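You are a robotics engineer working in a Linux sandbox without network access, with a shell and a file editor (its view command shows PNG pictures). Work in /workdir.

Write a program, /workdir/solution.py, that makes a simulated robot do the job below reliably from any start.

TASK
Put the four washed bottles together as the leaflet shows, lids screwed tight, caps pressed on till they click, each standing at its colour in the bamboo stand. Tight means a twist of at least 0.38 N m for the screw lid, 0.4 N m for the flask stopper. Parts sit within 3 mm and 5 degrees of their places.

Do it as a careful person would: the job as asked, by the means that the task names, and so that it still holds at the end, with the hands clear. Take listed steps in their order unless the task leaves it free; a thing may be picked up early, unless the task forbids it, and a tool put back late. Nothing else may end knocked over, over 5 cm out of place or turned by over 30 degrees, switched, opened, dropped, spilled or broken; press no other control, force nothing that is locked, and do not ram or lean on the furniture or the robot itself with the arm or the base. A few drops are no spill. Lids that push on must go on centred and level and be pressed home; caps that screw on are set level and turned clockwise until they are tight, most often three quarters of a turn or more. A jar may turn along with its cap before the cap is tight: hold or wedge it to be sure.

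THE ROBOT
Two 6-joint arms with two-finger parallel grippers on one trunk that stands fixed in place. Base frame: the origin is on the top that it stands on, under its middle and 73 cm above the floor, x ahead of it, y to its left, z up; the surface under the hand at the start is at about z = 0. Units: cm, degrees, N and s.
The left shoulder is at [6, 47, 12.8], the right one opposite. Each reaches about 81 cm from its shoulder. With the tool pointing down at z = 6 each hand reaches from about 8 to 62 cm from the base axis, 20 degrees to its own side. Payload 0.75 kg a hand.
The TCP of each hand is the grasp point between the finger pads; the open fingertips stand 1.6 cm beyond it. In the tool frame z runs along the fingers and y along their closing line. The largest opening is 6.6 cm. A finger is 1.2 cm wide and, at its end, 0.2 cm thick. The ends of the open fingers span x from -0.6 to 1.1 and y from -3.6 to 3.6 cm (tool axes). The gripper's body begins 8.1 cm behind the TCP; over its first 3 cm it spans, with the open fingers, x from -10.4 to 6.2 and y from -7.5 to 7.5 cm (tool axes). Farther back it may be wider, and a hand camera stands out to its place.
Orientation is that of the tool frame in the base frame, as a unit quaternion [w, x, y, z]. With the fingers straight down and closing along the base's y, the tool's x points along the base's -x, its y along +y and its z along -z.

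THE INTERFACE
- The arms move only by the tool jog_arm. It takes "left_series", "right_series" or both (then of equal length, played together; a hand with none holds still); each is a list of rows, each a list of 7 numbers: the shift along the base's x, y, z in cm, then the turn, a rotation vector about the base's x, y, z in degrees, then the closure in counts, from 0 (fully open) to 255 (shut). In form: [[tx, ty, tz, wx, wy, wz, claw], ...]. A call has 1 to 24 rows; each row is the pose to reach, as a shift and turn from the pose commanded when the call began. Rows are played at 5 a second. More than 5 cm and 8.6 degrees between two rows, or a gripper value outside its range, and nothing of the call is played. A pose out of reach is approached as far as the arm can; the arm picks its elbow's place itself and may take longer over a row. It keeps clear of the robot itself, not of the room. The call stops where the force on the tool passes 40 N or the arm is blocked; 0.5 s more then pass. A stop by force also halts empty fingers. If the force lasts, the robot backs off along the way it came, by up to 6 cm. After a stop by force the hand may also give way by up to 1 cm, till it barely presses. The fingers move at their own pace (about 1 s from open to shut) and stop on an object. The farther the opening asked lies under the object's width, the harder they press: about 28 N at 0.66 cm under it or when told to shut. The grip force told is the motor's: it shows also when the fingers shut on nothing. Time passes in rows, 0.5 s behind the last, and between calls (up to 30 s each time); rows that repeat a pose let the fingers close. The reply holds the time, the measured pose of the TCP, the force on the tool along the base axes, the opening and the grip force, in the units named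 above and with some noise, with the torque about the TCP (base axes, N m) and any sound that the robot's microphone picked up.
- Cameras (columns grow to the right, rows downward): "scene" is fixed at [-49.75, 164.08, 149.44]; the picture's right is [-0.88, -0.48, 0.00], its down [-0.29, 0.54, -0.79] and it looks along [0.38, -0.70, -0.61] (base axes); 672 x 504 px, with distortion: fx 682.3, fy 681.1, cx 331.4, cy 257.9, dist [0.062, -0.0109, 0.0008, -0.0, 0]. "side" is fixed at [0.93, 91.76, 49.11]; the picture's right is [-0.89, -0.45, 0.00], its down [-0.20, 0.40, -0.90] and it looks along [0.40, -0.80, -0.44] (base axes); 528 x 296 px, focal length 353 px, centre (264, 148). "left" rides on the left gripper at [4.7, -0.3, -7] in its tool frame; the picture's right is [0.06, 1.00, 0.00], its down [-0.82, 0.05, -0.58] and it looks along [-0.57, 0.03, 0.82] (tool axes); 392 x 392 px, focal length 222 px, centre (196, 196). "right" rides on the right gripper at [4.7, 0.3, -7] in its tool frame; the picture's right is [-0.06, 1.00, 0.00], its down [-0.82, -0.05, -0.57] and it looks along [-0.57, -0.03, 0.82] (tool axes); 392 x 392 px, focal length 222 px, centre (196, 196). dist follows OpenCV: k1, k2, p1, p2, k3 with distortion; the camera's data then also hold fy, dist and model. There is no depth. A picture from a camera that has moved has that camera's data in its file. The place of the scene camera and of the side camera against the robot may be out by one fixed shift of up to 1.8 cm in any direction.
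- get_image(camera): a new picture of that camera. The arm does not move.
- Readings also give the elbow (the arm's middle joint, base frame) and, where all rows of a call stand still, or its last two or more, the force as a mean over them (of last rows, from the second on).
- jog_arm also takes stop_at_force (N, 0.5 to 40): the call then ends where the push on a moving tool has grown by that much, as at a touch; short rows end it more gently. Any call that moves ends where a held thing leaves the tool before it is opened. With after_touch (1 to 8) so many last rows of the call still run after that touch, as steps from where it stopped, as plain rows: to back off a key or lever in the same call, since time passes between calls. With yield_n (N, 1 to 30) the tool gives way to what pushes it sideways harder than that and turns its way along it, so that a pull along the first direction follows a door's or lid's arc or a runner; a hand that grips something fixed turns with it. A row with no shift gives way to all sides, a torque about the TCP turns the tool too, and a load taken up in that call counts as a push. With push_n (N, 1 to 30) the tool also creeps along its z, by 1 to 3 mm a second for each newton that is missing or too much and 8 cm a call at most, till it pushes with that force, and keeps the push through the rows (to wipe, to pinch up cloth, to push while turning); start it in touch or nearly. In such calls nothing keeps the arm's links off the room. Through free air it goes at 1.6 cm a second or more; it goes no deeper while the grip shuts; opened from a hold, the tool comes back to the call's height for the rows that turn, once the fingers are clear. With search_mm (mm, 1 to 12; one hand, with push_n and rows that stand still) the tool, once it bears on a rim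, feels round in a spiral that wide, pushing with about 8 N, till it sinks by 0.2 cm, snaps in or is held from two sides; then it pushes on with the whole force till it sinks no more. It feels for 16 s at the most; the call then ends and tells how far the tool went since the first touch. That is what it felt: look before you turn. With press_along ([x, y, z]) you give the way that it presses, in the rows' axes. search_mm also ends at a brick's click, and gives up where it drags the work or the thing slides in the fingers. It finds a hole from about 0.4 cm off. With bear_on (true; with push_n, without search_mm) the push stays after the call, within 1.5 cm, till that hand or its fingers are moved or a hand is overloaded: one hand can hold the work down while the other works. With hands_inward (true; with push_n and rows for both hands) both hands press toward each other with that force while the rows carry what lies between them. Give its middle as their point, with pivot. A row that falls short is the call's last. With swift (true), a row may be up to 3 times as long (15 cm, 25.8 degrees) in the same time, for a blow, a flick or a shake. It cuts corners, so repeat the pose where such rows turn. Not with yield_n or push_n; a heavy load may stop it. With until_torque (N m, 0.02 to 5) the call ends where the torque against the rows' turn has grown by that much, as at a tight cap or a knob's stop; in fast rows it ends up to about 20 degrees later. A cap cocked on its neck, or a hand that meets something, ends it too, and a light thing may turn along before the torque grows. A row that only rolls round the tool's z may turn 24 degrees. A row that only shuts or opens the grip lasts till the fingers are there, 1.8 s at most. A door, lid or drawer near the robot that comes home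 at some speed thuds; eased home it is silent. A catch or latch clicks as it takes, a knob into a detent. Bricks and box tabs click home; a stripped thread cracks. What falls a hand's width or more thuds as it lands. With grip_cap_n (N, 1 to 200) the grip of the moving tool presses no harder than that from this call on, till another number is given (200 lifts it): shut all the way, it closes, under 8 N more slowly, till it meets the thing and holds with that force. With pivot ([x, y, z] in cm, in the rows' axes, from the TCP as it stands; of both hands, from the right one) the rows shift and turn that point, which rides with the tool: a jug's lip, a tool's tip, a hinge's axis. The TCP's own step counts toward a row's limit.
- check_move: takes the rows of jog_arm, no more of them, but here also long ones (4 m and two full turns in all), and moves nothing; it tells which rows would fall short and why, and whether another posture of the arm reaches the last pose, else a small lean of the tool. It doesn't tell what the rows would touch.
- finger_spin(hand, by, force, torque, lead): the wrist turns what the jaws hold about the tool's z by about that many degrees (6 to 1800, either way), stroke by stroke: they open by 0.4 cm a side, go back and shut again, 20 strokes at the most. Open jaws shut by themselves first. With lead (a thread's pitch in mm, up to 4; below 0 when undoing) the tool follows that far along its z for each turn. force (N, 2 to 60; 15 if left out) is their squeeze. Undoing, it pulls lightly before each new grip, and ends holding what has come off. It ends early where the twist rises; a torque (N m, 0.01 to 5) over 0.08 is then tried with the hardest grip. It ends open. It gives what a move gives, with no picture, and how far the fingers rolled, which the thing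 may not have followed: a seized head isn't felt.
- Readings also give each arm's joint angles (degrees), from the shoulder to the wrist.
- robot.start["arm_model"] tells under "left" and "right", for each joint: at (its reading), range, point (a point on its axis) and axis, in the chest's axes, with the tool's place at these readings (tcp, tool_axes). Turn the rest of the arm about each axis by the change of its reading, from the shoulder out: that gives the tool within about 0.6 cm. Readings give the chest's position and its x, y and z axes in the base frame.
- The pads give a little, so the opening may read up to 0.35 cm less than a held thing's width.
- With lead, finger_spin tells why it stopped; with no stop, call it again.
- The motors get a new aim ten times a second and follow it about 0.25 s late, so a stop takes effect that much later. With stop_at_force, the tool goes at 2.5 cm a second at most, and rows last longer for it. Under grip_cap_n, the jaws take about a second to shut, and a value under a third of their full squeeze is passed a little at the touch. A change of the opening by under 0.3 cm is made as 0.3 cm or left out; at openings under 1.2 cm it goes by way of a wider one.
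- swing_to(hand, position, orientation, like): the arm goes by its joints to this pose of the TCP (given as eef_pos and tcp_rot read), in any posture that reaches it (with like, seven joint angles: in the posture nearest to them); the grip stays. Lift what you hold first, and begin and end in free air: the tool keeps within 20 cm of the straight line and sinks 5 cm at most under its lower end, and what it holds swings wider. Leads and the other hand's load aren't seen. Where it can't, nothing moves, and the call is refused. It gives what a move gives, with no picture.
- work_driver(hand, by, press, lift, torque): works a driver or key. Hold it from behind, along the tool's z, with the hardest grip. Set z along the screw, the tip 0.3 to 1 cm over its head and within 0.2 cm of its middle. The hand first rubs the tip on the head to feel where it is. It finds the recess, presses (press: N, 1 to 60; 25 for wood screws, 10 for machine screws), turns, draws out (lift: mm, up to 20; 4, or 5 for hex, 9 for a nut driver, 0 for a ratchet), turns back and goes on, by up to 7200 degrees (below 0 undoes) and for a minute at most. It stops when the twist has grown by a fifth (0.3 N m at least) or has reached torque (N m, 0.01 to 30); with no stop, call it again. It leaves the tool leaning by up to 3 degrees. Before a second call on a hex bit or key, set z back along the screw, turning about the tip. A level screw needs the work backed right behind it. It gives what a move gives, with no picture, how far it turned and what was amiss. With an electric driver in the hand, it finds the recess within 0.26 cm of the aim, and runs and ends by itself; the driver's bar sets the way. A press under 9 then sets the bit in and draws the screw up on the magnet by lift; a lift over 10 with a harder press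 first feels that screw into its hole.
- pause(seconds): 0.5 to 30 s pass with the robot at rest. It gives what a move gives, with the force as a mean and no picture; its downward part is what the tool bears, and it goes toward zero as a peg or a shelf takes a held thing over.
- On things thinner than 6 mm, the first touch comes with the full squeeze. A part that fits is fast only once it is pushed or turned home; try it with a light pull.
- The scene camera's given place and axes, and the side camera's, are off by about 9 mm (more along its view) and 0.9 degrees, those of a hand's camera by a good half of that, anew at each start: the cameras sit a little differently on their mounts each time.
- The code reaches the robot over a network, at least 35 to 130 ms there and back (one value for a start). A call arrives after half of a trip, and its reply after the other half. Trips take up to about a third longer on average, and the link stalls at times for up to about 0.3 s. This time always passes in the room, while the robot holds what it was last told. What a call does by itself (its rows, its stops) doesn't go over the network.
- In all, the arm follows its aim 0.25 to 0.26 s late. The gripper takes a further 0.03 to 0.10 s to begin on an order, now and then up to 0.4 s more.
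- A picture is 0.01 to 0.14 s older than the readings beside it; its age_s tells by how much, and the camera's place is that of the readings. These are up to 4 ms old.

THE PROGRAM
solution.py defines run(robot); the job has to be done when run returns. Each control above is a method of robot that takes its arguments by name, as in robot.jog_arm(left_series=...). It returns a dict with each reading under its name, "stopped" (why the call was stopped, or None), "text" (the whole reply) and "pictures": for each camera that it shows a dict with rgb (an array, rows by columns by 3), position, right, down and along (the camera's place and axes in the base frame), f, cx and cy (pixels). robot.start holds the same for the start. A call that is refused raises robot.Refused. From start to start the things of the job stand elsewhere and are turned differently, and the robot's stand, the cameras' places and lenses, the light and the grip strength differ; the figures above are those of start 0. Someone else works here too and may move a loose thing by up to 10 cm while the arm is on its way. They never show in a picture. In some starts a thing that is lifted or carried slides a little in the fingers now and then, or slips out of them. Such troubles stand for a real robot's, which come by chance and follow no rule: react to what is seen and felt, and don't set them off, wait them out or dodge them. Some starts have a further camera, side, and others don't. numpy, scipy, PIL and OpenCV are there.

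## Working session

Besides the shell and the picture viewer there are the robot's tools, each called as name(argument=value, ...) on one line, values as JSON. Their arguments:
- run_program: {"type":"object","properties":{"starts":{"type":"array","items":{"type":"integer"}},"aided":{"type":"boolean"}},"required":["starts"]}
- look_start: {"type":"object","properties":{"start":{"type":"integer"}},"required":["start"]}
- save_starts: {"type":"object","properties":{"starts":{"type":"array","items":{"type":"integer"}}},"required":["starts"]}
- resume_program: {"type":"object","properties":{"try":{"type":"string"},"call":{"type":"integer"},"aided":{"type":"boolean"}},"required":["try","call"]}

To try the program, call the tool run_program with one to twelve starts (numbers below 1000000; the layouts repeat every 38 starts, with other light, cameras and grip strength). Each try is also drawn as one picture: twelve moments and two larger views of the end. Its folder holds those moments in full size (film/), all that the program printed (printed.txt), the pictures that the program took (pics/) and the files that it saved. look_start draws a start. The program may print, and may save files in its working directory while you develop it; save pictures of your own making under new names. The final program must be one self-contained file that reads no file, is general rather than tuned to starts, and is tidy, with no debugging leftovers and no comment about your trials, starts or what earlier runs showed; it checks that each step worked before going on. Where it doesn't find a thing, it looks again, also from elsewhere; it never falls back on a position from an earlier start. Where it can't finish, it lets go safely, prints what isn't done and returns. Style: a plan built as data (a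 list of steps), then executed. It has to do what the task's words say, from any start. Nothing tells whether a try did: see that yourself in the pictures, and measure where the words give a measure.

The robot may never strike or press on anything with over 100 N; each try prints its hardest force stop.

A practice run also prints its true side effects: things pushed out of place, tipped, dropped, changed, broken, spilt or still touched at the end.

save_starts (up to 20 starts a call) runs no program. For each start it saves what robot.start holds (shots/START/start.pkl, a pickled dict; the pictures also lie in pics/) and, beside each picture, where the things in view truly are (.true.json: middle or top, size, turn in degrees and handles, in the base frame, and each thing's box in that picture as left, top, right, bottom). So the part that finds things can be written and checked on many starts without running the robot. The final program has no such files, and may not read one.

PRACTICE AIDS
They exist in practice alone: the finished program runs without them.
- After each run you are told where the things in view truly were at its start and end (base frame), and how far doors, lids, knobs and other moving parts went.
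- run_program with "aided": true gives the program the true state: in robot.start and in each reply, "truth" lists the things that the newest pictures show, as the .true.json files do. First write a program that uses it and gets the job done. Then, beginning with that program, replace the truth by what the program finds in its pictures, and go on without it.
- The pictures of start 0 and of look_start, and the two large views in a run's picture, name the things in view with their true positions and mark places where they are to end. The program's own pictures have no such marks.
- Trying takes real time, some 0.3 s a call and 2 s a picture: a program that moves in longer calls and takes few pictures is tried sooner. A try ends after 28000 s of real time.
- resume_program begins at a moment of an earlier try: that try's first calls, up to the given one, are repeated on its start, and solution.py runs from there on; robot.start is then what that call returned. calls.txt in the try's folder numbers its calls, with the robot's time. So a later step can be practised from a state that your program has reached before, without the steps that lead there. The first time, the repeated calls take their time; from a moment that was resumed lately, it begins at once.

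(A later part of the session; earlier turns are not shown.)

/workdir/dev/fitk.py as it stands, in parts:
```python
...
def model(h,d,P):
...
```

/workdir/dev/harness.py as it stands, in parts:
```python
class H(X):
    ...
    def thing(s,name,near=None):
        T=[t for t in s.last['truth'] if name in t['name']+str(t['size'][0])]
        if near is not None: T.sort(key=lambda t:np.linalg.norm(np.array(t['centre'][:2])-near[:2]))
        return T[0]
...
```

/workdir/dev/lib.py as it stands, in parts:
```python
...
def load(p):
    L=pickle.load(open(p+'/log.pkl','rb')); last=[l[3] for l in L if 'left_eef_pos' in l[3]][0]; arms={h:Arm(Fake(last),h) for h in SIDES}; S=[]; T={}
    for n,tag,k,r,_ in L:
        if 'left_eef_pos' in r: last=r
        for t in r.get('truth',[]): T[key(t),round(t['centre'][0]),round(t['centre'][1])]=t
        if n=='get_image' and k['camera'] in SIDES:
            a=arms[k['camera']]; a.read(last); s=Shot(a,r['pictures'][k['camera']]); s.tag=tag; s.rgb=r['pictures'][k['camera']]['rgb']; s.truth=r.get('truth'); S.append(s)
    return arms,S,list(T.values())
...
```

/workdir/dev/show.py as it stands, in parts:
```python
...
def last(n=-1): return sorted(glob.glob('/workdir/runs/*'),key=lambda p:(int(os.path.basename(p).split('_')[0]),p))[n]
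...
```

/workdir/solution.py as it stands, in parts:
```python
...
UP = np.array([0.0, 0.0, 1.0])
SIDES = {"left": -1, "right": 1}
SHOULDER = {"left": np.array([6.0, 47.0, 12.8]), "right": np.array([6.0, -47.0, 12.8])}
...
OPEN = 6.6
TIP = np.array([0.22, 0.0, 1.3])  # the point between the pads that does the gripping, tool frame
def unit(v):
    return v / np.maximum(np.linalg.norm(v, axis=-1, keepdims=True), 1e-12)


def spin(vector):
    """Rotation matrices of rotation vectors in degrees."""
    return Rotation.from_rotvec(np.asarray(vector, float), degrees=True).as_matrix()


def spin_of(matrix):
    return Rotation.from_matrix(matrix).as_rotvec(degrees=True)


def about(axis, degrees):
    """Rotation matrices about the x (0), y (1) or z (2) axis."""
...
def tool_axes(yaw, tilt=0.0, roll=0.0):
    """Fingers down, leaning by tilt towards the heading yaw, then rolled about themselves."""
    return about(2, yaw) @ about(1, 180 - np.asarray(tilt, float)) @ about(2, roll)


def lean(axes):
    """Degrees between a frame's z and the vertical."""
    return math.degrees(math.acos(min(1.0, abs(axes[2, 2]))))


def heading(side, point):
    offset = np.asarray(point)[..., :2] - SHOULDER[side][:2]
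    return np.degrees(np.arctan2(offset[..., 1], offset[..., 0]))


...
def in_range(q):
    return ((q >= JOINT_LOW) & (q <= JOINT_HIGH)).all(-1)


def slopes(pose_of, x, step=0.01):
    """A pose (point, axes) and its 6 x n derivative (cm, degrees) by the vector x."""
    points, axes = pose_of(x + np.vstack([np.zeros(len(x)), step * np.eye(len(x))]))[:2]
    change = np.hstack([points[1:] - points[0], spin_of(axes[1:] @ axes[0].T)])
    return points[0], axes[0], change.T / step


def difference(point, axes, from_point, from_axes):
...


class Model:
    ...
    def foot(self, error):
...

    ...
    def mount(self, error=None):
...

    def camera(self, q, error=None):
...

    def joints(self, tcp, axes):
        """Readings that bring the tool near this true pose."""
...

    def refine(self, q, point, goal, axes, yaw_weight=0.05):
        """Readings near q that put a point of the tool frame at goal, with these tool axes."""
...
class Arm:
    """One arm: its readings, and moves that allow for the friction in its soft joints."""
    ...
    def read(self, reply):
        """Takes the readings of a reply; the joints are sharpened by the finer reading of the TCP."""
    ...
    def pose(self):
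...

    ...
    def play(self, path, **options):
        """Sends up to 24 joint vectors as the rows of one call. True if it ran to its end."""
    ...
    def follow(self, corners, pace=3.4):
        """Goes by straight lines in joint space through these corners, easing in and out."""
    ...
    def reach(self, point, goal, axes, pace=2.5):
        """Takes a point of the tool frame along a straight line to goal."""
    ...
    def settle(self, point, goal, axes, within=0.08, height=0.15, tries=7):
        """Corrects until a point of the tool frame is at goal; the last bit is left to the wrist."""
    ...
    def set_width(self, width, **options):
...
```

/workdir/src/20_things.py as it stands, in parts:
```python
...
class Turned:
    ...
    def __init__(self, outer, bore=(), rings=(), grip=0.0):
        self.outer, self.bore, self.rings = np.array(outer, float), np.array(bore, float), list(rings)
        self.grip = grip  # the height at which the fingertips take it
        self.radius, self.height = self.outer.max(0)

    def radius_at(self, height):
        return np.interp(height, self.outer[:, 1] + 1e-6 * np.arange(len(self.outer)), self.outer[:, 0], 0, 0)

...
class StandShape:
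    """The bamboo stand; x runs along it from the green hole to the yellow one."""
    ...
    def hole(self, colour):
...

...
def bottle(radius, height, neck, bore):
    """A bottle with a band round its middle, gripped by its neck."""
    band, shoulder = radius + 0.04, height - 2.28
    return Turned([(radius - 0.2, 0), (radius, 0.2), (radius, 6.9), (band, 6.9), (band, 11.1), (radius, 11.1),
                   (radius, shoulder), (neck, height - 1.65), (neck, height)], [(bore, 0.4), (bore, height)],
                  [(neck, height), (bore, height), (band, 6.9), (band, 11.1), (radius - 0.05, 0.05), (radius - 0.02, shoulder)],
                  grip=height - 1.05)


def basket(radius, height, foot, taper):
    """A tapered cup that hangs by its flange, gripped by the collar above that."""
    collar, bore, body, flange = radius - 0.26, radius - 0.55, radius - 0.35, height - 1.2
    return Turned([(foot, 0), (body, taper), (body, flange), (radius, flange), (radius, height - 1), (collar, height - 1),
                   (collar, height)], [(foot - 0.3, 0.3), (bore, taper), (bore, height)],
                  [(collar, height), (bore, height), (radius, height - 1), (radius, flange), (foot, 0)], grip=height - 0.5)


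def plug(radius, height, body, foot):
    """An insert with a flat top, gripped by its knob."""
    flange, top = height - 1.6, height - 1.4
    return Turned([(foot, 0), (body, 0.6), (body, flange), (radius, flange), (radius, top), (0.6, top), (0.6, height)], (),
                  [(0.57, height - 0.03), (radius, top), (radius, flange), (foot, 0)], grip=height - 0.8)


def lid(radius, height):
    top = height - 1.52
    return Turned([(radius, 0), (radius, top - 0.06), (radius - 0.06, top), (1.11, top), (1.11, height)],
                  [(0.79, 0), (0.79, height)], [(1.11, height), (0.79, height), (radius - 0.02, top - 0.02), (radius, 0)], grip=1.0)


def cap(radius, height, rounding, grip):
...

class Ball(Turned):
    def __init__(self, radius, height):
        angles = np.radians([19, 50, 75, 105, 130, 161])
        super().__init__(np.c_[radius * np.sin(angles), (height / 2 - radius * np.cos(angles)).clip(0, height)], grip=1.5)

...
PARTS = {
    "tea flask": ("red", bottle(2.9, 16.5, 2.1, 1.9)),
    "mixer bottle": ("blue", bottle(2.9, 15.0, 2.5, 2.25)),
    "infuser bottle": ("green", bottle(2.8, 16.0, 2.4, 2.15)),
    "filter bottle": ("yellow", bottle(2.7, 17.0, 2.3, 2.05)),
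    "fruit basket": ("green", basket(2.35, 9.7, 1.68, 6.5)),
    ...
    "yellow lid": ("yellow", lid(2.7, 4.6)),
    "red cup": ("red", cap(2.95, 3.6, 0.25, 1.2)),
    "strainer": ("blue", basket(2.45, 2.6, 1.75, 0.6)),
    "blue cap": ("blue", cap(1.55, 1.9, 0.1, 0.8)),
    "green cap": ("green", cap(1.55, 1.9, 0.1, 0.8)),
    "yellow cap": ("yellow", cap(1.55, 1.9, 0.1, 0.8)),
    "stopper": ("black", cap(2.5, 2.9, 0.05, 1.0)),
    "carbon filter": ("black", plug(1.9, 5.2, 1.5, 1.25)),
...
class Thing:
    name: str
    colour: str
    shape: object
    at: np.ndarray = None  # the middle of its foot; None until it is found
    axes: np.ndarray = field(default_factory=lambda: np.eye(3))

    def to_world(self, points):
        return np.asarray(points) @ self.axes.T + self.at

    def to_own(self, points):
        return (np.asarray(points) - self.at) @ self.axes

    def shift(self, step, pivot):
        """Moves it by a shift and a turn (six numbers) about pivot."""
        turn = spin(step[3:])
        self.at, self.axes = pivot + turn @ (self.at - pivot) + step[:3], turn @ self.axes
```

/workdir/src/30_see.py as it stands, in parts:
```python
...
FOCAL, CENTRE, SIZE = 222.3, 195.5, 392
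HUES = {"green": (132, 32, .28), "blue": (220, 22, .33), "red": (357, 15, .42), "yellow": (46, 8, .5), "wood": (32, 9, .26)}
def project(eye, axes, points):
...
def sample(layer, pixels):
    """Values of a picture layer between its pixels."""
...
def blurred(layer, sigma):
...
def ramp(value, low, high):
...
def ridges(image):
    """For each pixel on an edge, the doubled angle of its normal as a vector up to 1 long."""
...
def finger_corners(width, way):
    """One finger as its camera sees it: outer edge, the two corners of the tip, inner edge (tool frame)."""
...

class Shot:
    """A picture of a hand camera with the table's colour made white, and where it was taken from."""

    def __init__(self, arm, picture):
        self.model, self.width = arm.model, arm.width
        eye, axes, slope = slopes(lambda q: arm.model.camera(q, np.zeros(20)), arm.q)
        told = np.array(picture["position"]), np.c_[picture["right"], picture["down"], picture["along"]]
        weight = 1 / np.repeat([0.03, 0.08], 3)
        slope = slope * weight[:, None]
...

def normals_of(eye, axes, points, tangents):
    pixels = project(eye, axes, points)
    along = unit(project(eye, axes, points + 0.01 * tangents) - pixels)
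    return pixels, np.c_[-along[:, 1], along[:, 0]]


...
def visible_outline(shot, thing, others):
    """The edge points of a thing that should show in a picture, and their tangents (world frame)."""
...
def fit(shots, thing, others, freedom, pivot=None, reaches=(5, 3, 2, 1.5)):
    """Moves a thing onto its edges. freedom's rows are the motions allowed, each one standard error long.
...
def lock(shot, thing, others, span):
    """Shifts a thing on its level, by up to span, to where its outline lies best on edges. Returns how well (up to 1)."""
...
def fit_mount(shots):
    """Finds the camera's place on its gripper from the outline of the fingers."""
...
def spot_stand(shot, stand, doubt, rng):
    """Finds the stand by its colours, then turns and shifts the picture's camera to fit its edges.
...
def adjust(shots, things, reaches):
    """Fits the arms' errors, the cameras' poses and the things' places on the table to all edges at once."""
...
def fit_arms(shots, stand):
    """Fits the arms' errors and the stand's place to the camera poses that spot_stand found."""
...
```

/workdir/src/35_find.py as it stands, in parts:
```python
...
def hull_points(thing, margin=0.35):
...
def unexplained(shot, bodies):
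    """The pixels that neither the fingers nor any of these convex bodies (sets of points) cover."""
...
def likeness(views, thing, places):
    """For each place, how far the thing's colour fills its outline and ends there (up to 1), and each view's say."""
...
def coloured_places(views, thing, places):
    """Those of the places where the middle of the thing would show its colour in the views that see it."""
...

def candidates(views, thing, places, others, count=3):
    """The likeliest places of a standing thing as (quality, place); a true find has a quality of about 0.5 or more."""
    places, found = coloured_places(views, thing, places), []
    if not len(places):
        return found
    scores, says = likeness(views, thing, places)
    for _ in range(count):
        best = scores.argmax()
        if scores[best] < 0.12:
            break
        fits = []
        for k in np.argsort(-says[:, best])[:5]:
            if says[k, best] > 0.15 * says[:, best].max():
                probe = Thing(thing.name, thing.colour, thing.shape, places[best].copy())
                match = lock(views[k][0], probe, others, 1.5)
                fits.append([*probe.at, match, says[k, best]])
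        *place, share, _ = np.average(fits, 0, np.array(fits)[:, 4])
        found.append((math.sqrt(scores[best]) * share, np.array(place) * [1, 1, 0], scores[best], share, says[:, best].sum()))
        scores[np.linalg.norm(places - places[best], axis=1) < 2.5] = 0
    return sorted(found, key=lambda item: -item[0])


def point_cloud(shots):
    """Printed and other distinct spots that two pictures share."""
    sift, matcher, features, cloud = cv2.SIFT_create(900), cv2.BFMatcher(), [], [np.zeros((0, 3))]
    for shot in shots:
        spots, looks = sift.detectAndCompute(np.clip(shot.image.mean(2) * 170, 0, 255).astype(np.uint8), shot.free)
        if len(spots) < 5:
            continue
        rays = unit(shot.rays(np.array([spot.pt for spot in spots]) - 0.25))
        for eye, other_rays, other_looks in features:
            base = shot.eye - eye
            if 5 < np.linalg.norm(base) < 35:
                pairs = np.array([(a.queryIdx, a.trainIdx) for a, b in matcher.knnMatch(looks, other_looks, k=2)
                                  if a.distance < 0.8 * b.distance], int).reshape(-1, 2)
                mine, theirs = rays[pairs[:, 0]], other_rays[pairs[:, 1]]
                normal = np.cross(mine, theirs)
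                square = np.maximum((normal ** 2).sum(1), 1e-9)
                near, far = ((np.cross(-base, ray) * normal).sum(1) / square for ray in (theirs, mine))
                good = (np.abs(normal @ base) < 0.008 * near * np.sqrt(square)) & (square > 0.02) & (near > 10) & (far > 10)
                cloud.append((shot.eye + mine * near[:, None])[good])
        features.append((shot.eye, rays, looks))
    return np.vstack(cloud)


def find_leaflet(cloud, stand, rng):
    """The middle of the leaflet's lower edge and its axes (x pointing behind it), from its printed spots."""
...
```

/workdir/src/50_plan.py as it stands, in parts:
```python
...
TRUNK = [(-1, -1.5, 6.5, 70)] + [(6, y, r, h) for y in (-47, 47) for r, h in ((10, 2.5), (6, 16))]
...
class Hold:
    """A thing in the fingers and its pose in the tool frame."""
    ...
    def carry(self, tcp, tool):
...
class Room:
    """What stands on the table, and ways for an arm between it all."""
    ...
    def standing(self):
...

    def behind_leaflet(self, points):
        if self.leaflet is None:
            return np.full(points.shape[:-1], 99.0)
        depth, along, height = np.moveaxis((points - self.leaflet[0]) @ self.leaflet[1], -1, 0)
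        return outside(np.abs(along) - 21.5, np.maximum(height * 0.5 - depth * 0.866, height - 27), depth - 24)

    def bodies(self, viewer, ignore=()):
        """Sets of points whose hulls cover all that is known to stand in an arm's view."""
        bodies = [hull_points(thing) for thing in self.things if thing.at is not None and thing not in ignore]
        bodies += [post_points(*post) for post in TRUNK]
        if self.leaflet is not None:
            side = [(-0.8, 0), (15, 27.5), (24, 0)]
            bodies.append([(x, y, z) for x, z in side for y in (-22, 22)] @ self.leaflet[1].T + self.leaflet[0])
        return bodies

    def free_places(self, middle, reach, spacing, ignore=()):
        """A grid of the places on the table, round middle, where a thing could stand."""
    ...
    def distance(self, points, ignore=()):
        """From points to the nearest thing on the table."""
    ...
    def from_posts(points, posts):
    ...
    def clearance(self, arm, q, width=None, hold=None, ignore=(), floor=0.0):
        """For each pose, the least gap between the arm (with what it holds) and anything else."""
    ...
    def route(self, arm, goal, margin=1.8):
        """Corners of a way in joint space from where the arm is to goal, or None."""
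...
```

```bash
cd /workdir; python3 - <<'E'
s=open('src/30_see.py').read()
a=s.index('class Shot:'); b=s.index('def normals_of')
s=s[:a]+'''class View:
    """What a hand camera can see at these joint readings, past fingers that are this far apart."""

    def __init__(self, model, q, width):
        self.model, self.q, self.width = model, q, width
        self.eye, self.axes = model.camera(q)
        self.mask_fingers()

    def mask_fingers(self):
        free = np.ones((SIZE, SIZE), np.uint8)
        for way in (-1, 1):
            outer, *tip, inner = project(*self.model.mount(), finger_corners(self.width, way))
            beyond = inner + unit(inner - tip[-1]) * 500
            side = CENTRE + way * 900
            cv2.fillPoly(free, [np.int32([(side, outer[1]), outer, *tip, beyond, (side, beyond[1])])], 0)
        free[[0, -1]] = free[:, [0, -1]] = 0
        self.free = cv2.erode(free, np.ones((7, 7), np.uint8))

    def pixels(self, points):
        return project(self.eye, self.axes, points)

    def shows(self, points):
        return (sample(self.free, self.pixels(points)) > 0.9) & ((points - self.eye) @ self.axes[:, 2] > 2)

    def rays(self, pixels):
        return np.concatenate([(pixels - CENTRE) / FOCAL, np.ones(pixels.shape[:-1] + (1,))], -1) @ self.axes.T

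    def on_level(self, pixels, height):
        rays = self.rays(pixels)
        return self.eye + rays * ((height - self.eye[2]) / np.minimum(rays[..., 2:], -0.05))

    def shift(self, step):
        self.eye, self.axes = self.eye + step[:3], spin(step[3:]) @ self.axes


class Shot(View):
    """A picture of a hand camera, with the table's colour made white."""

    def __init__(self, arm, picture):
        eye, axes, slope = slopes(lambda q: arm.model.camera(q, np.zeros(20)), arm.q)
        told = np.array(picture["position"]), np.c_[picture["right"], picture["down"], picture["along"]]
        weight = 1 / np.repeat([0.03, 0.08], 3)
        slope, miss = slope * weight[:, None], difference(*told, eye, axes) * weight
        super().__init__(arm.model, arm.q + np.linalg.solve(slope.T @ slope + np.eye(6) / 0.2 ** 2, slope.T @ miss), arm.width)
        rgb = picture["rgb"]
        soft = blurred(rgb, 1.0)
        high, low = soft.max(2), soft.min(2)
        grey = (high - low < 0.35 * high) & (high < 250) & (self.free > 0)
        grey &= high >= np.percentile(high[grey], 40) if grey.sum() > 500 else False
        white = np.median(soft[grey], 0) if grey.any() else np.full(3, 180, np.float32)
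        self.image = blurred(rgb / white, 0.7)
        self.ridges = ridges(self.image)
        hue, strength, value = cv2.split(cv2.cvtColor(blurred(rgb / white, 0.8), cv2.COLOR_RGB2HSV))
        tints = {colour: ramp(np.abs((hue - middle + 180) % 360 - 180), spread * 1.25, spread * 0.75)
                 * ramp(strength, least - 0.08, least + 0.08) * ramp(value, 0.06, 0.14)
                 for colour, (middle, spread, least) in HUES.items()}
        tints["wood"] *= ramp(strength, 0.76, 0.66)
        tints["black"] = ramp(value, 0.62, 0.48) * ramp(strength * value, 0.12, 0.07)
        busy = np.sqrt(blurred((value - blurred(value, 2)) ** 2, 1.6))
        tints["plain"] = ramp(strength * value, 0.14, 0.08) * ramp(busy, 0.012, 0.035)
        self.tints = {colour: (layer * 255).astype(np.uint8) for colour, layer in tints.items()}

    def tint(self, colour):
        return self.tints[colour] * np.float32(1 / 255)


'''+s[b:]
open('src/30_see.py','w').write(s)

s=open('src/20_things.py').read()
s=s.replace("grip=height - 1.05)","grip=height - 1.4)").replace("(foot, 0)], grip=height - 0.5)","(foot, 0)], grip=height - 0.82)").replace("grip=height - 0.8)\n","grip=height - 1.15)\n").replace("(radius, 0)], grip=1.0)","(radius, 0)], grip=0.6)").replace("grip=1.5)","grip=0.9)")
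s=s.replace("cap(2.95, 3.6, 0.25, 1.2)","cap(2.95, 3.6, 0.25, 1.0)").replace("0.1, 0.8)","0.1, 0.5)").replace("0.05, 1.0)","0.05, 0.6)")
s=s.replace('''        self.grip = grip  # the height at which the fingertips take it
        self.radius, self.height = self.outer.max(0)
''','''        self.radius, self.height = self.outer.max(0)
        self.grip = grip  # how far down the fingertips reach when they take it
        self.width = 2 * self.radius_at(np.linspace(grip, self.height - 0.01, 20)).max()
''')
s=s.replace('''    axes: np.ndarray = field(default_factory=lambda: np.eye(3))

    def to_world''','''    axes: np.ndarray = field(default_factory=lambda: np.eye(3))
    base: "Thing" = None  # what it has been put on or into

    def bottle(self):
        """The lowest part of the stack that it belongs to."""
        return self.base.bottle() if self.base and self.base.base else self

    def top(self):
        return self.to_world([0, 0, self.shape.height])

    def to_world''')
open('src/20_things.py','w').write(s)

s=open('src/35_find.py').read()
a=s.index('def candidates'); b=s.index('def point_cloud')
s=s[:a]+'''def best_place(views, thing, places, others):
    """Where among these places a thing most likely stands, and how well it fits there (0.3 and more is good)."""
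    places, best = coloured_places(views, thing, places), (None, 0.0)
    if not len(places):
        return best
    scores, says = likeness(views, thing, places)
    for _ in range(4):
        index = scores.argmax()
        if scores[index] < 0.15:
            break
        fits, say = [], says[:, index]
        chosen = [k for k in np.argsort(-say)[:5] if say[k] > 0.15 * say.max()]
        for k in chosen:
            probe = Thing(thing.name, thing.colour, thing.shape, places[index].copy())
            fits.append([lock(views[k][0], probe, others, 1.5), *probe.at])
        match, *place = np.average(fits, 0, say[chosen])
        if math.sqrt(scores[index]) * match > best[1]:
            best = np.array(place), math.sqrt(scores[index]) * match
        scores[np.linalg.norm(places - places[index], axis=1) < 2.5] = 0
    return best


'''+s[b:]
open('src/35_find.py','w').write(s)
s=open('src/50_plan.py').read()
s=s.replace("def bodies(self, viewer, ignore=()):","def bodies(self, ignore=()):").replace("all that is known to stand in an arm's view.","all that is known to be in the way of a look at the table.")
open('src/50_plan.py','w').write(s)
E
cat > src/60_eyes.py <<'E'
# --------------------------------------------------------------------------- looking round

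# Hand poses as (heading inwards, distance from the shoulder, height, tilt) from which the table is searched.
PARKED = (0, 18, 33, 0)
FIRST_LOOKS = [(-14, 19, 33, -3), (18, 19, 33, -3), (50, 19, 33, -3), (85, 22, 33, -3), (62, 40, 32, 5), (32, 40, 32, 5),
               (0, 40, 32, 5)]
MORE_LOOKS = [(-20, 30, 30, 0), (14, 47, 31, 10), (16, 30, 27, -8), (46, 30, 27, -8), (75, 32, 27, -5), (78, 46, 29, 8),
              (105, 24, 33, -3), (68, 16, 30, -8), (-40, 17, 32, -5)]
# Tool tilt, turn and roll for the looks at the stand that calibrate the wrist.
STAND_LOOKS = [(15, 0, 0), (10, 0, 45), (25, -35, 0), (38, -12, -15), (25, 25, 30)]


class Trouble(Exception):
    """A step did not go as it should."""


class Workplace:
    """The two arms and the table as far as it is known, with safe moves and ways to look at things."""

    def __init__(self, robot):
        self.robot = robot
        self.arms = [Arm(robot, side) for side in SIDES]
        self.stand = Thing("stand", "wood", StandShape())
        self.parts = {name: Thing(name, colour, shape) for name, (colour, shape) in PARTS.items()}
        self.room = Room(self.arms, [self.stand, *self.parts.values()])
        self.rng = np.random.default_rng(0)

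    def note(self, *words):
        """For what is worth knowing about a step."""

    @staticmethod
    def polar(arm, inward, distance, height, tilt):
        yaw = SIDES[arm.side] * inward
        return arm.model.joints(SHOULDER[arm.side] * [1, 1, 0] + about(2, yaw) @ [distance, 0, height], tool_axes(yaw, tilt))

    @staticmethod
    def aimed(arm, target, yaw, tilt, roll, height):
        """Joints from which the camera has target well in view, or None."""
        for more in range(0, 40, 5):
            axes = tool_axes(yaw, tilt + more, roll)
            ray, lens = axes @ about(1, -13) @ UP, axes @ arm.model.lens
            q = arm.model.joints(target + ray * (height + lens[2] - target[2]) / ray[2] - lens, axes)
            if in_range(q) and q[2] > 35:
                return q
        return None

    def check(self, arm):
        if arm.held and arm.width < arm.held.thing.shape.width - 0.8:
            raise Trouble(f"the {arm.held.thing.name} slipped out of the fingers")
        if arm.stopped:
            raise Trouble(f"the {arm.side} arm was stopped: {arm.stopped}")

    def go(self, arm, q):
        """Takes an arm round everything to these joint readings, with the other one out of its way."""
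        for other in self.arms:
            if other is not arm and np.abs(other.q - self.polar(other, *PARKED)).max() > 5:
                self.travel(other, self.polar(other, *PARKED))
        self.travel(arm, q)

    def travel(self, arm, q):
        for margin in (1.8, 1.8, 1.2, 0.8):
            corners = self.room.route(arm, q, margin)
            if corners:
                arm.follow(corners, 3.4 if margin > 1.5 else 2.0)
                return self.check(arm)
        raise Trouble(f"no free way for the {arm.side} arm")

    def look(self, arm):
        shot = Shot(arm, self.robot.get_image(camera=arm.side)["pictures"][arm.side])
        if arm.held:
            arm.held.carry(*arm.model.tool(shot.q)[:2])
        return shot

    def tour(self, arm, poses):
        """Pictures from these poses, all of them high above the table."""
        shots = []
        for q in poses:
            if q is not None and in_range(q):
                arm.follow([q])
                self.check(arm)
                shots.append(self.look(arm))
        return shots

    def survey(self):
        """Calibrates both arms on the stand, then finds the leaflet and all the parts."""
        for arm in self.arms:
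            offset = arm.pose()[0] - SHOULDER[arm.side]
            inward = SIDES[arm.side] * heading(arm.side, arm.pose()[0])
            arm.follow([self.polar(arm, inward, min(math.hypot(*offset[:2]), 30), 33, 0), self.polar(arm, *PARKED)])
        shots = [shot for arm in self.arms for shot in self.calibrate(arm)]
        cloud = point_cloud(shots)
        self.room.leaflet = find_leaflet(cloud, self.stand, self.rng)
        if self.room.leaflet is None:
            self.room.leaflet = self.stand.at + [9, 0, 0], np.eye(3)
        self.search(shots, self.room.free_places([36, 0], 85, 1.0))
        adjust(shots, self.room.standing(), (4, 2.5, 1.5))
        self.search(shots, self.room.free_places([36, 0], 85, 1.0))
        self.search_table(MORE_LOOKS)
        self.room.add_clutter(cloud)

    def calibrate(self, arm):
        shots, fitted, sign = self.tour(arm, [self.polar(arm, *pose) for pose in FIRST_LOOKS]), [], SIDES[arm.side]
        fit_mount(shots[:6])

        def learn(pictures):
            for shot in pictures:
                shot.eye, shot.axes = arm.model.camera(shot.q)
                if spot_stand(shot, self.stand, 3 if len(fitted) < 2 else 1.5, self.rng):
                    fitted.append(shot)
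                    fit_arms(self.stand_shots + fitted, self.stand)

        if self.stand.at is None:
            self.stand_shots = []
        learn(sorted(shots, key=lambda shot: -(shot.tint("wood") * shot.free).sum())[:3])
        if not fitted:
            shots += self.tour(arm, [self.polar(arm, *pose) for pose in MORE_LOOKS[2:6]])
            learn(shots[-4:])
        if self.stand.at is None:
            raise Trouble("the stand was not found")
        middle = self.stand.top() - [0, 3 * sign, 0]
        nearer = self.tour(arm, [self.aimed(arm, middle, heading(arm.side, middle) + sign * turn, tilt, sign * roll, 29)
                                 for tilt, turn, roll in STAND_LOOKS])
        arm.follow([self.polar(arm, *PARKED)])
        learn(nearer)
        self.stand_shots += [shot for shot in fitted if shot.stray < 8]
        adjust(self.stand_shots, [self.stand], (2, 1.5))
        for shot in shots + nearer:
            if shot not in self.stand_shots:
                shot.eye, shot.axes = arm.model.camera(shot.q)
        return shots + nearer

    def missing(self):
        return [part for part in self.parts.values() if part.at is None]

    def search(self, shots, places):
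        """Looks in these pictures for the parts whose place is not known, the larger ones first."""
        if not self.missing():
            return
        bodies = self.room.bodies()
        views = [(shot, unexplained(shot, bodies)) for shot in shots]
        for part in self.missing():
            place, quality = best_place(views, part, places, self.room.standing())
            self.note("search", part.name, place, quality)
            if quality > 0.27:
                part.at, part.axes = place, np.eye(3)
                views = [(shot, mask & unexplained(shot, [hull_points(part)])) for shot, mask in views]
                places = places[np.linalg.norm(places - place, axis=1) > part.shape.radius + 1.5]
                self.room.span = min(self.room.span[0], place[1] - 6), max(self.room.span[1], place[1] + 6)

    def search_table(self, poses):
        for arm in self.arms:
            if self.missing():
                self.go(arm, self.polar(arm, *PARKED))
                self.search(self.tour(arm, [self.polar(arm, *pose) for pose in poses]), self.room.free_places([36, 0], 85, 1.0))

    def find_again(self, arm, part, near):
        """Searches for a part that is not where it was: round that place first, then everywhere."""
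        part.at, part.base, shots = None, None, []
        for turn, height in ((0, 25), (35, 27), (-35, 27)):
            q = self.aimed(arm, near * [1, 1, 0] + 3 * UP, heading(arm.side, near) + turn, 0, 0, height)
            if q is not None and self.room.clearance(arm, q)[0] > 1.5:
                self.go(arm, q)
                shots.append(self.look(arm))
                self.search(shots, self.room.free_places(near, 16, 0.7))
            if part.at is not None:
                return
        self.search_table(FIRST_LOOKS)
        self.search_table(MORE_LOOKS)

    def rack(self):
        """The stand and all that is in it."""
        return [self.stand] + [part for part in self.parts.values() if part.base]

    def measure(self, shot, thing, span):
        """Corrects the place of a standing thing, and of what is joined to it. False if it is not seen there."""
        others = [other for other in self.room.things if other.at is not None and other is not thing]
        probe = Thing(thing.name, thing.colour, thing.shape, thing.at.copy(), thing.axes)
        match = lock(shot, probe, others, span)
        freedom = np.diag([0.3, 0.3, 0.2, 0, 0, 1.0])[[0, 1, 2, 5] if thing is self.stand else [0, 1, 2]]
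        count, share, _ = fit([shot], probe, others, freedom, reaches=(3, 2, 1.5))
        self.note("measure", thing.name, probe.at - thing.at, match, count, share, shot, probe)
        if match < 0.22 or count < 12 or share < 0.35:
            return False
        step, pivot = difference(probe.at, probe.axes, thing.at, thing.axes), thing.at.copy()
        for member in self.rack() if thing in self.rack() else [thing]:
            member.shift(step, pivot)
        return True

    def measure_held(self, arm, shot):
        """Corrects how the held thing sits in the fingers, also where it has slid or swung."""
        thing, (tcp, tool) = arm.held.thing, arm.model.tool(shot.q)[:2]
        across, pivot = unit(np.cross(tool[:, 1], UP)), tcp + tool @ TIP
        freedom = [[*across * 0.25, 0, 0, 0], [*tool[:, 1] * 0.08, 0, 0, 0], [0, 0, 0.25, 0, 0, 0],
                   [0, 0, 0, *tool[:, 1] * 2.5], [0, 0, 0, *across * 0.7]]
        best = None
        for sunk, swung in ((0, 0), (0.3, 0), (0.6, 0), (0, 6), (0, -6), (0.3, 12), (0.3, -12), (1.0, 0)):
            probe = Thing(thing.name, thing.colour, thing.shape, thing.at, thing.axes)
            probe.shift(np.r_[-sunk * UP, swung * tool[:, 1]], pivot)
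            lock(shot, probe, [], 0.3)
            count, share, _ = fit([shot], probe, [], freedom, pivot, (4, 3, 2, 1.5))
            if best is None or share > best[0] + 0.04:
                best = share, probe, count
            if best[0] > 0.9 * arm.held.share:
                break
        share, probe, count = best
        self.note("held", thing.name, (probe.at - thing.at) @ tool, spin_of(probe.axes @ thing.axes.T) @ tool, count, share, shot, probe)
        if share > 0.35:
            thing.at, thing.axes = probe.at, probe.axes
            arm.held = Hold.of(thing, tcp, tool, share)
E
python3 - <<'E'
s=open('/workdir/src/50_plan.py').read()
s=s.replace('''    axes: np.ndarray

    @classmethod
    def of(cls, thing, tcp, tool):
        return cls(thing, (thing.at - tcp) @ tool, tool.T @ thing.axes)
''','''    axes: np.ndarray
    share: float  # of its outline that was found in the last picture

    @classmethod
    def of(cls, thing, tcp, tool, share=0.85):
        return cls(thing, (thing.at - tcp) @ tool, tool.T @ thing.axes, share)

    def upright(self, tool):
        """The tool axes nearest to these with which the thing is upright."""
        return spin(np.degrees(np.cross(tool @ self.axes[:, 2], UP))) @ tool
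''')
s=s.replace('''    def behind_leaflet(self''','''    def add_clutter(self, cloud):
        """Marks groups of spots above the table that belong to nothing known."""
        cloud = cloud[(cloud[:, 2] > 1.5) & (cloud[:, 2] < 18) & (cloud[:, 0] > 45) & (cloud[:, 0] < 78) & (np.abs(cloud[:, 1]) < 75)]
        cloud = cloud[self.distance(cloud) > 2.5] if len(cloud) else cloud
        cloud = cloud[(np.linalg.norm(cloud[:, None] - cloud, axis=-1) < 3).sum(1) > 5]
        for x, y, z in cloud[np.argsort(-cloud[:, 2])]:
            if self.from_posts(np.array([x, y, z]), self.clutter) > 0:
                self.clutter.append((x, y, 1.5, z + 1))

    def behind_leaflet(self''')
open('/workdir/src/50_plan.py','w').write(s)
E
cat > src/70_hands.py <<'E'
# --------------------------------------------------------------------------- taking and carrying

TILTS = np.array([0, 8, 16, 24, 32, 40, 47])
TURNS = np.array([0, 15, -15, 30, -30, 45, -45, 60, -60, 75, -75, 90, -90, 120, -120])
HOVER = 5.0
DOWN = [0.0, 0.0, -1.0]


def grip_point(shape, tilt):
    """Where the point between the pads lies in a thing that is taken with this tilt."""
    return np.multiply.outer(shape.grip + 0.3 * np.cos(np.radians(tilt)) + 0.5 * np.sin(np.radians(tilt)), UP)


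def opening(shape):
    return min(OPEN, shape.width + 2.2)


def way_out(axes):
    """The direction in which open fingers leave a thing: between straight up and back along the tool."""
    return unit(UP - axes[..., 2])


class Carrier(Workplace):
    """Takes parts from the table, and passes them from one arm to the other by a free spot."""

    def grips(self, arm, part, foot, rise, ignore=()):
        """For each tilt, the cost and the axes of the best tool pose for a part that stands at foot.

        The part must also be able to rise from there by so much.
        """
        shape, ignore = part.shape, [part, *ignore]
        tilt, turn = (grid.ravel() for grid in np.meshgrid(TILTS, TURNS, indexing="ij"))
        axes = tool_axes(heading(arm.side, foot) + turn, tilt)
        tcp = foot + grip_point(shape, tilt) - axes @ TIP
        lifts = [0 * axes[:, 2], HOVER / 2 * way_out(axes), HOVER * way_out(axes), rise * UP]
        q = np.array([arm.model.joints(tcp + lift, axes) for lift in lifts])
        good = in_range(q).all(0) & (np.abs(q - q[0]).max((0, 2)) < 60) & (q[..., 2] > 30).all(0)
        costs = np.full(len(tilt), np.inf)
        if good.any():
            q = q[:, good]
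            gap = self.room.clearance(arm, q.reshape(-1, 6), opening(shape), ignore=ignore, floor=-1.5).reshape(4, -1).min(0)
            costs[good] = (np.abs(tilt[good] - 8) / 14 + np.abs(turn[good]) / 70 + np.abs(q[0, :, 3]) / 40
                           + np.maximum(55 - q[..., 2].min(0), 0) / 7 + np.maximum(20 - np.abs(q[..., 4]).min(0), 0) / 10
                           + np.maximum(2 - gap, 0) ** 2 + np.where(gap < 0.2, np.inf, 0))
        best = costs.reshape(len(TILTS), -1).argmin(1) + np.arange(len(TILTS)) * len(TURNS)
        return costs[best], axes[best]

    def carry_plan(self, part, foot, rise, ignore):
        """How to get a part to foot: an arm, its axes at the part and at the end, and a spot if it ends only halfway."""
        takes = [self.grips(arm, part, part.at, 3) for arm in self.arms]
        leaves = [self.grips(arm, part, foot, rise, ignore) for arm in self.arms]
        costs = np.array([take[0] + leave[0] for take, leave in zip(takes, leaves)])
        k, tilt = np.unravel_index(costs.argmin(), costs.shape)
        best = costs.min(), self.arms[k], takes[k][1][tilt], leaves[k][1][tilt], None
        for cost, spot in self.spots(part) if best[0] > 9 else ():
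            between = [self.grips(arm, part, spot, 3) for arm in self.arms]
            costs = np.array([take[0] + stop[0] for take, stop in zip(takes, between)])
            cost += 3 + costs.min() + min((stop[0] + leave[0]).min() for stop, leave in zip(between, leaves))
            if cost < best[0]:
                k, tilt = np.unravel_index(costs.argmin(), costs.shape)
                best = cost, self.arms[k], takes[k][1][tilt], between[k][1][tilt], spot
        self.note("plan", part.name, best[0], best[1].side, lean(best[2]), best[4])
        if best[0] == np.inf:
            raise Trouble(f"the {part.name} cannot be reached")
        return best[1:]

    def spots(self, part):
        """Free spots on the table, with a cost, where a part may be set down to be taken anew."""
        places = self.room.free_places([24, 0], 26, 1.0, [part])
        away = np.max([np.linalg.norm(places[:, :2] - shoulder[:2], axis=1) for shoulder in SHOULDER.values()], 0)
        room = np.minimum(self.room.distance(places + UP, [part]), self.room.from_posts(places, TRUNK) - 2) - part.shape.radius
        costs = np.maximum(4.5 - room, 0) ** 2 / 2 + np.maximum(away - 52, 0) / 6 + np.where(room < 1.3, np.inf, 0)
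        spots = []
        while len(spots) < 7 and costs.min() < np.inf:
            spots.append((costs.min(), places[costs.argmin()]))
            costs[np.linalg.norm(places - spots[-1][1], axis=1) < 4.5] = np.inf
        return spots

    def joints_for(self, arm, point, goal, axes):
        return arm.model.refine(arm.model.joints(goal - axes @ point, axes), point, goal, axes)

    def take(self, arm, part, axes):
        """Grips a part that stands on the table and lifts it. False if it was not where it was thought to be."""
        shape, inside = part.shape, grip_point(part.shape, lean(axes))
        if abs(arm.width - opening(shape)) > 0.3:
            arm.set_width(opening(shape))
        self.go(arm, self.joints_for(arm, TIP, part.at + inside + HOVER * way_out(axes), axes))
        if not self.measure(self.look(arm), part, 1.4):
            self.find_again(arm, part, part.at)
            return False
        arm.reach(TIP, part.at + inside + (shape.height - shape.grip + 0.5).clip(0, 3) * way_out(axes), axes)
        arm.settle(TIP, part.at + inside + (shape.height - shape.grip + 0.5).clip(0, 3) * way_out(axes), axes, 0.2, 0.4, 3)
        arm.reach(TIP, part.at + inside, axes, 1.2)
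        for _ in range(3):
            self.check(arm)
            arm.settle(TIP, part.at + inside, axes, 0.12, 0.12, 4)
            if not self.measure(self.look(arm), part, 0.5):
                self.withdraw(arm)
                self.find_again(arm, part, part.at)
                return False
            tcp, tool = arm.pose()
            if np.abs(part.at + inside - tcp - tool @ TIP).max() < 0.17:
                break
        arm.set_width(0)
        tcp, tool = arm.pose()
        self.note("gripped", part.name, arm.width, shape.width, (part.at + inside - tcp - tool @ TIP) @ tool)
        if abs(arm.width - shape.width + 0.1) > 0.7:
            raise Trouble(f"the fingers missed the {part.name}")
        arm.held = Hold.of(part, tcp, tool)
        arm.held.at[1] -= (arm.held.at + arm.held.axes @ inside)[1]
        arm.reach(TIP, tcp + tool @ TIP + 3 * UP, axes, 1.5)
        self.check(arm)
        self.measure_held(arm, self.look(arm))
        return True

    def withdraw(self, arm, distance=HOVER):
        tcp, tool = arm.pose()
        arm.reach(TIP, tcp + tool @ TIP + distance * way_out(tool), tool, 1.5)

    def let_go(self, arm):
        part = arm.held.thing
        arm.held.carry(*arm.pose())
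        arm.set_width(opening(part.shape))
        arm.held = None
        self.withdraw(arm)

    def press(self, arm, force, rows=2, **options):
        arm.play([arm.q] * rows, push_n=force, press_along=DOWN, **options)
        self.check(arm)
        if arm.held:
            arm.held.carry(*arm.pose())

    def set_down(self, arm, spot, axes):
        """Stands the held part on the table."""
        part = arm.held.thing
        self.go(arm, self.joints_for(arm, arm.held.at, spot + 3 * UP, arm.held.upright(axes)))
        self.measure_held(arm, self.look(arm))
        arm.reach(arm.held.at, spot + 0.3 * UP, arm.held.upright(axes), 1.2)
        self.press(arm, 2)
        self.note("set down", part.name, part.at, lean(part.axes))
        self.let_go(arm)
        part.at, part.axes = part.at * [1, 1, 0], np.eye(3)
        if not self.measure(self.look(arm), part, 1.0):
            self.find_again(arm, part, spot)

    def fetch(self, part, foot, rise, ignore):
        """Gets a part into the hand that can put it at foot. Returns that arm and its axes there."""
        for _ in range(7):
            if part.at is None:
                raise Trouble(f"the {part.name} was not found")
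            arm, taking, leaving, spot = self.carry_plan(part, foot, rise, ignore)
            if self.take(arm, part, taking):
                if spot is None:
                    return arm, leaving
                self.set_down(arm, spot, leaving)
        raise Trouble(f"the {part.name} could not be taken")
E
cat > src/80_job.py <<'E'
# --------------------------------------------------------------------------- putting the bottles together

@dataclass(frozen=True)
class Step:
    action: str
    part: str
    base: str
    depth: float  # how far the part's foot ends under the top of its base


PLAN = [
    Step("stand", "infuser bottle", "stand", 2.6),
    Step("stand", "mixer bottle", "stand", 2.6),
    Step("stand", "tea flask", "stand", 2.6),
    Step("stand", "filter bottle", "stand", 2.6),
    Step("hang", "filter holder", "filter bottle", 7.0),
    Step("hang", "tea basket", "tea flask", 6.0),
    Step("sink", "wire ball", "mixer bottle", 14.6),
    Step("hang", "fruit basket", "infuser bottle", 8.5),
    Step("hang", "carbon filter", "filter holder", 3.6),
    Step("hang", "strainer", "mixer bottle", 1.4),
    Step("hang", "pip sieve", "fruit basket", 0.9),
    Step("screw", "yellow lid", "filter bottle", 1.25),
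    Step("screw", "stopper", "tea flask", 1.25),
    Step("screw", "blue lid", "mixer bottle", 1.25),
    Step("screw", "green lid", "infuser bottle", 1.25),
    Step("click", "yellow cap", "yellow lid", 1.5),
    Step("click", "red cup", "stopper", 3.0),
    Step("click", "blue cap", "blue lid", 1.5),
    Step("click", "green cap", "green lid", 1.5),
]


class Job(Carrier):
    """Carries out the steps of the plan."""

    def base_of(self, step):
        return self.parts.get(step.base, self.stand)

    def mouth(self, step):
        """The middle of the opening or spout that a step's part goes to."""
        if step.base == "stand":
            return self.stand.to_world(self.stand.shape.hole(self.parts[step.part].colour)) + step.depth * UP
        return self.parts[step.base].top()

    def stack(self, step):
        """What the part of a step comes to touch or pass closely."""
        if step.base == "stand":
            return []
        return [part for part in self.parts.values() if part.base and part.bottle() is self.parts[step.base].bottle()]

    def headroom(self, step):
        return max([part.top()[2] - self.mouth(step)[2] for part in self.stack(step)] + [0])

    def vantage(self, arm, axes, above, base):
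        """Joints near those that hold the part at above, from which the camera sees much of the base."""
        best, hold = (-np.inf, None), arm.held
        others = [thing for thing in self.room.things if thing.at is not None]
        for back, aside in [(back, aside) for back in (0, 3, 6, 9) for aside in (0, -3, 3, -6, 6)]:
            q = arm.model.joints(above + np.cross(axes[:, 1], UP) * -back + axes[:, 1] * aside - axes @ hold.at, axes)
            if in_range(q) and (back == aside == 0 or self.room.clearance(arm, q, hold=hold)[0] > 1.2):
                view = View(arm.model, q, arm.width)
                hold.carry(*arm.model.tool(q)[:2])
                points = visible_outline(view, base, others)[0]
                worth = min(np.exp(-(np.linalg.norm(points - above, axis=1) / 12) ** 2).sum(), 70) - 2.5 * math.hypot(back, aside)
                best = max(best, (worth, q), key=lambda item: item[0])
        if best[1] is None:
            raise Trouble(f"the {hold.thing.name} cannot be brought over the {base.name}")
        return best[1]

    def present(self, step, lowest, gap):
        """Fetches the part and holds it upright, its foot gap over the middle of the mouth."""
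        part, base = self.parts[step.part], self.base_of(step)
        sunk = self.stand.at[2]
        for member in self.rack():
            member.at = member.at - sunk * UP
        high = self.headroom(step) + 2.2
        arm, axes = self.fetch(part, self.mouth(step) - lowest * UP, lowest + high, self.stack(step))
        self.go(arm, self.vantage(arm, arm.held.upright(axes), self.mouth(step) + high * UP, base))
        shot = self.look(arm)
        self.measure_held(arm, shot)
        if not self.measure(shot, base, 1.2):
            raise Trouble(f"the {base.name} is not seen at its place")
        for height, pace in ((high - 1, 2.0), (gap, 1.0)):
            arm.reach(arm.held.at, self.mouth(step) + height * UP, arm.held.upright(axes), pace)
            arm.settle(arm.held.at, self.mouth(step) + height * UP, arm.held.upright(axes), 0.15, 0.3, 3)
            self.check(arm)
        shot = self.look(arm)
        self.measure_held(arm, shot)
        self.measure(shot, base, 0.3)
        arm.settle(arm.held.at, self.mouth(step) + gap * UP, arm.held.upright(axes), 0.07, 0.25, 5)
        self.check(arm)
        return arm, arm.held.upright(axes)

    def lower(self, arm, step, axes, depth):
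        """Lowers the held part's foot to this depth under the mouth; returns by how much it stays above that."""
        goal = self.mouth(step) - depth * UP
        arm.reach(arm.held.at, goal, axes, 0.8)
        self.check(arm)
        arm.held.carry(*arm.pose())
        self.note("lower", step.part, arm.held.thing.at - goal, arm.force)
        return arm.held.thing.at[2] - goal[2]

    def leave(self, arm, step):
        """Lets the part go, and takes it as part of the rack from now on."""
        part = arm.held.thing
        self.let_go(arm)
        part.base, part.axes = self.base_of(step), np.eye(3)
        part.at = self.mouth(step) - step.depth * UP

    def inspect(self, arm, step):
        shot, part, base = self.look(arm), self.parts[step.part], self.base_of(step)
        self.measure(shot, base, 0.6)
        others = [thing for thing in self.room.things if thing.at is not None and thing is not part]
        probe = Thing(part.name, part.colour, part.shape, part.at.copy())
        match = lock(shot, probe, others, 0.6)
        count, share, _ = fit([shot], probe, others, np.diag([.3, .3, .4, 3, 3, 0])[:5], probe.top(), (3, 2, 1.5))
        self.note("inspect", part.name, probe.top() - part.top(), lean(probe.axes), match, count, share, shot, probe)

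    def stand_bottle(self, step):
        arm, axes = self.present(step, step.depth, 0.6)
        if self.lower(arm, step, axes, 1.0) > 0.55:
            self.press(arm, 6, search_mm=6)
        self.lower(arm, step, axes, step.depth - 0.1)
        self.leave(arm, step)
        self.inspect(arm, step)

    def hang(self, step):
        arm, axes = self.present(step, step.depth, 0.5)
        self.lower(arm, step, axes, step.depth - 0.15)
        self.leave(arm, step)
        self.inspect(arm, step)

    def sink(self, step):
        arm, axes = self.present(step, 0.6, 0.4)
        self.lower(arm, step, axes, 0.6)
        self.leave(arm, step)

    def carry_out(self, step):
        {"stand": self.stand_bottle, "hang": self.hang, "sink": self.sink, "screw": self.screw, "click": self.click}[step.action](step)

    def screw(self, step):
        raise Trouble("not written")

    def click(self, step):
        raise Trouble("not written")
E
cat > dev/wrap.py <<'E'


# ---- development wrapper
import pickle as _pk, time as _time, os as _os, traceback as _tb


class Rec:
    def __init__(s, robot, n=0):
        s._r = robot; s.start = robot.start; s.Refused = robot.Refused; s.n = n; s.t = robot.start.get('t', 0); s.truth = None; s.last = robot.start; s.f = open('log.txt', 'w')
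    def __getattr__(s, name):
        def call(**k):
            r = getattr(s._r, name)(**k); s.n += 1
            if 'truth' in r: s.truth = r['truth']
            if 't' in r:
                s.t = r['t']; s.last = r; h = 'right' if 'right_series' in k else 'left'
                extra = [l for l in r['text'].split('\n') if not re.match(r'(t:|left|right|chest|truth)', l) and l.strip()]
                s.f.write(f"{s.n} t{s.t} {name} {h} rows {len(k.get(h + '_series', []))} { {a: b for a, b in k.items() if 'series' not in a} } p {r[h + '_eef_pos']} F {r[h + '_contact_force']} T {r[h + '_torque']} w {r[h + '_gripper_width']} {r['stopped']} {' '.join(extra)[:300]}\n"); s.f.flush()
                if r['stopped'] or 'heard' in r['text']: print('   !', s.n, r['stopped'], ' '.join(extra)[:160], file=_out)
            return r
        return call


def _fmt(w):
    if isinstance(w, np.ndarray): return '[' + ' '.join(f'{x:.2f}' for x in w) + ']'
    if isinstance(w, (float, np.floating)): return f'{w:.2f}'
    return str(w)


def _note(self, *words):
    if len(words) > 2 and isinstance(words[-2], Shot):
        shot, probe = words[-2:]; words = words[:-2]
        im = cv2.resize((255 * np.clip(shot.image[..., ::-1] * .75, 0, 1) ** .8).astype(np.uint8), None, fx=1.5, fy=1.5, interpolation=cv2.INTER_CUBIC)
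        others = [] if words[0] == 'held' else [t for t in self.room.things if t.at is not None and t.name != probe.name]
        for u in shot.pixels(visible_outline(shot, probe, others)[0]): cv2.circle(im, tuple(((u + .5) * 1.5).astype(int)), 1, (255, 0, 255), -1)
        _os.makedirs('dbg', exist_ok=True); cv2.imwrite(f'dbg/{self.robot.n:04d}_{words[0]}.jpg', im[::-1, ::-1])
    print(f'{self.robot.n:4d} {self.robot.t:6.1f}', *map(_fmt, words), file=_out, flush=True)


Workplace.note = _note


def dump(job, tag):
    S = dict(n=job.robot.n, arms=[(a.model.error, a.claw, a.lag, a.held and (a.held.thing.name, a.held.at, a.held.axes)) for a in job.arms],
             things={t.name: (t.at, t.axes, t.base and t.base.name) for t in job.room.things}, room=(job.room.leaflet, job.room.clutter, job.room.span), pos=job.robot.last['left_eef_pos'] + job.robot.last['right_eef_pos'], t=job.robot.t)
    _pk.dump(S, open(f'state_{tag}.pkl', 'wb')); print('== state', tag, 'call', job.robot.n, 'cpu', round(_time.process_time()), file=_out, flush=True)


def restore(job, S):
    T = {t.name: t for t in job.room.things}
    for n, (at, axes, base) in S['things'].items(): T[n].at, T[n].axes, T[n].base = at, axes, base and T[base]
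    for a, (e, c, lag, held) in zip(job.arms, S['arms']):
        a.model.error, a.claw, a.lag, a.lag_known = e, c, lag, True
        if held: a.held = Hold(T[held[0]], held[1], held[2], .8)
    job.room.leaflet, job.room.clutter, job.room.span = S['room']


def dev_job(robot, state=None):
    global _out
    _out = open('notes.txt', 'w'); cv2.setNumThreads(1)
    if state:
        S = _pk.load(open(state, 'rb')); robot.start = robot.pause(seconds=.5); job = Job(Rec(robot, S['n'] + 1)); restore(job, S); return job
    return Job(Rec(robot))
E
cat > /tmp/e.py <<'E'
def run(robot):
    job=dev_job(robot)
    try:
        job.survey(); dump(job,'00')
        for i,step in enumerate(PLAN[:11]):
            job.note('STEP',step.part); job.carry_out(step); dump(job,f'{i+1:02d}')
    except Exception: print(_tb.format_exc()[-600:])
E
cat > dev/mk.sh <<'E'
cd /workdir; cat src/*.py dev/wrap.py /tmp/e.py > solution.py; python3 -m pyflakes solution.py 2>/dev/null | head; python3 -c "import ast;ast.parse(open('solution.py').read())"
E
sh dev/mk.sh
```

```text
(no output)
```

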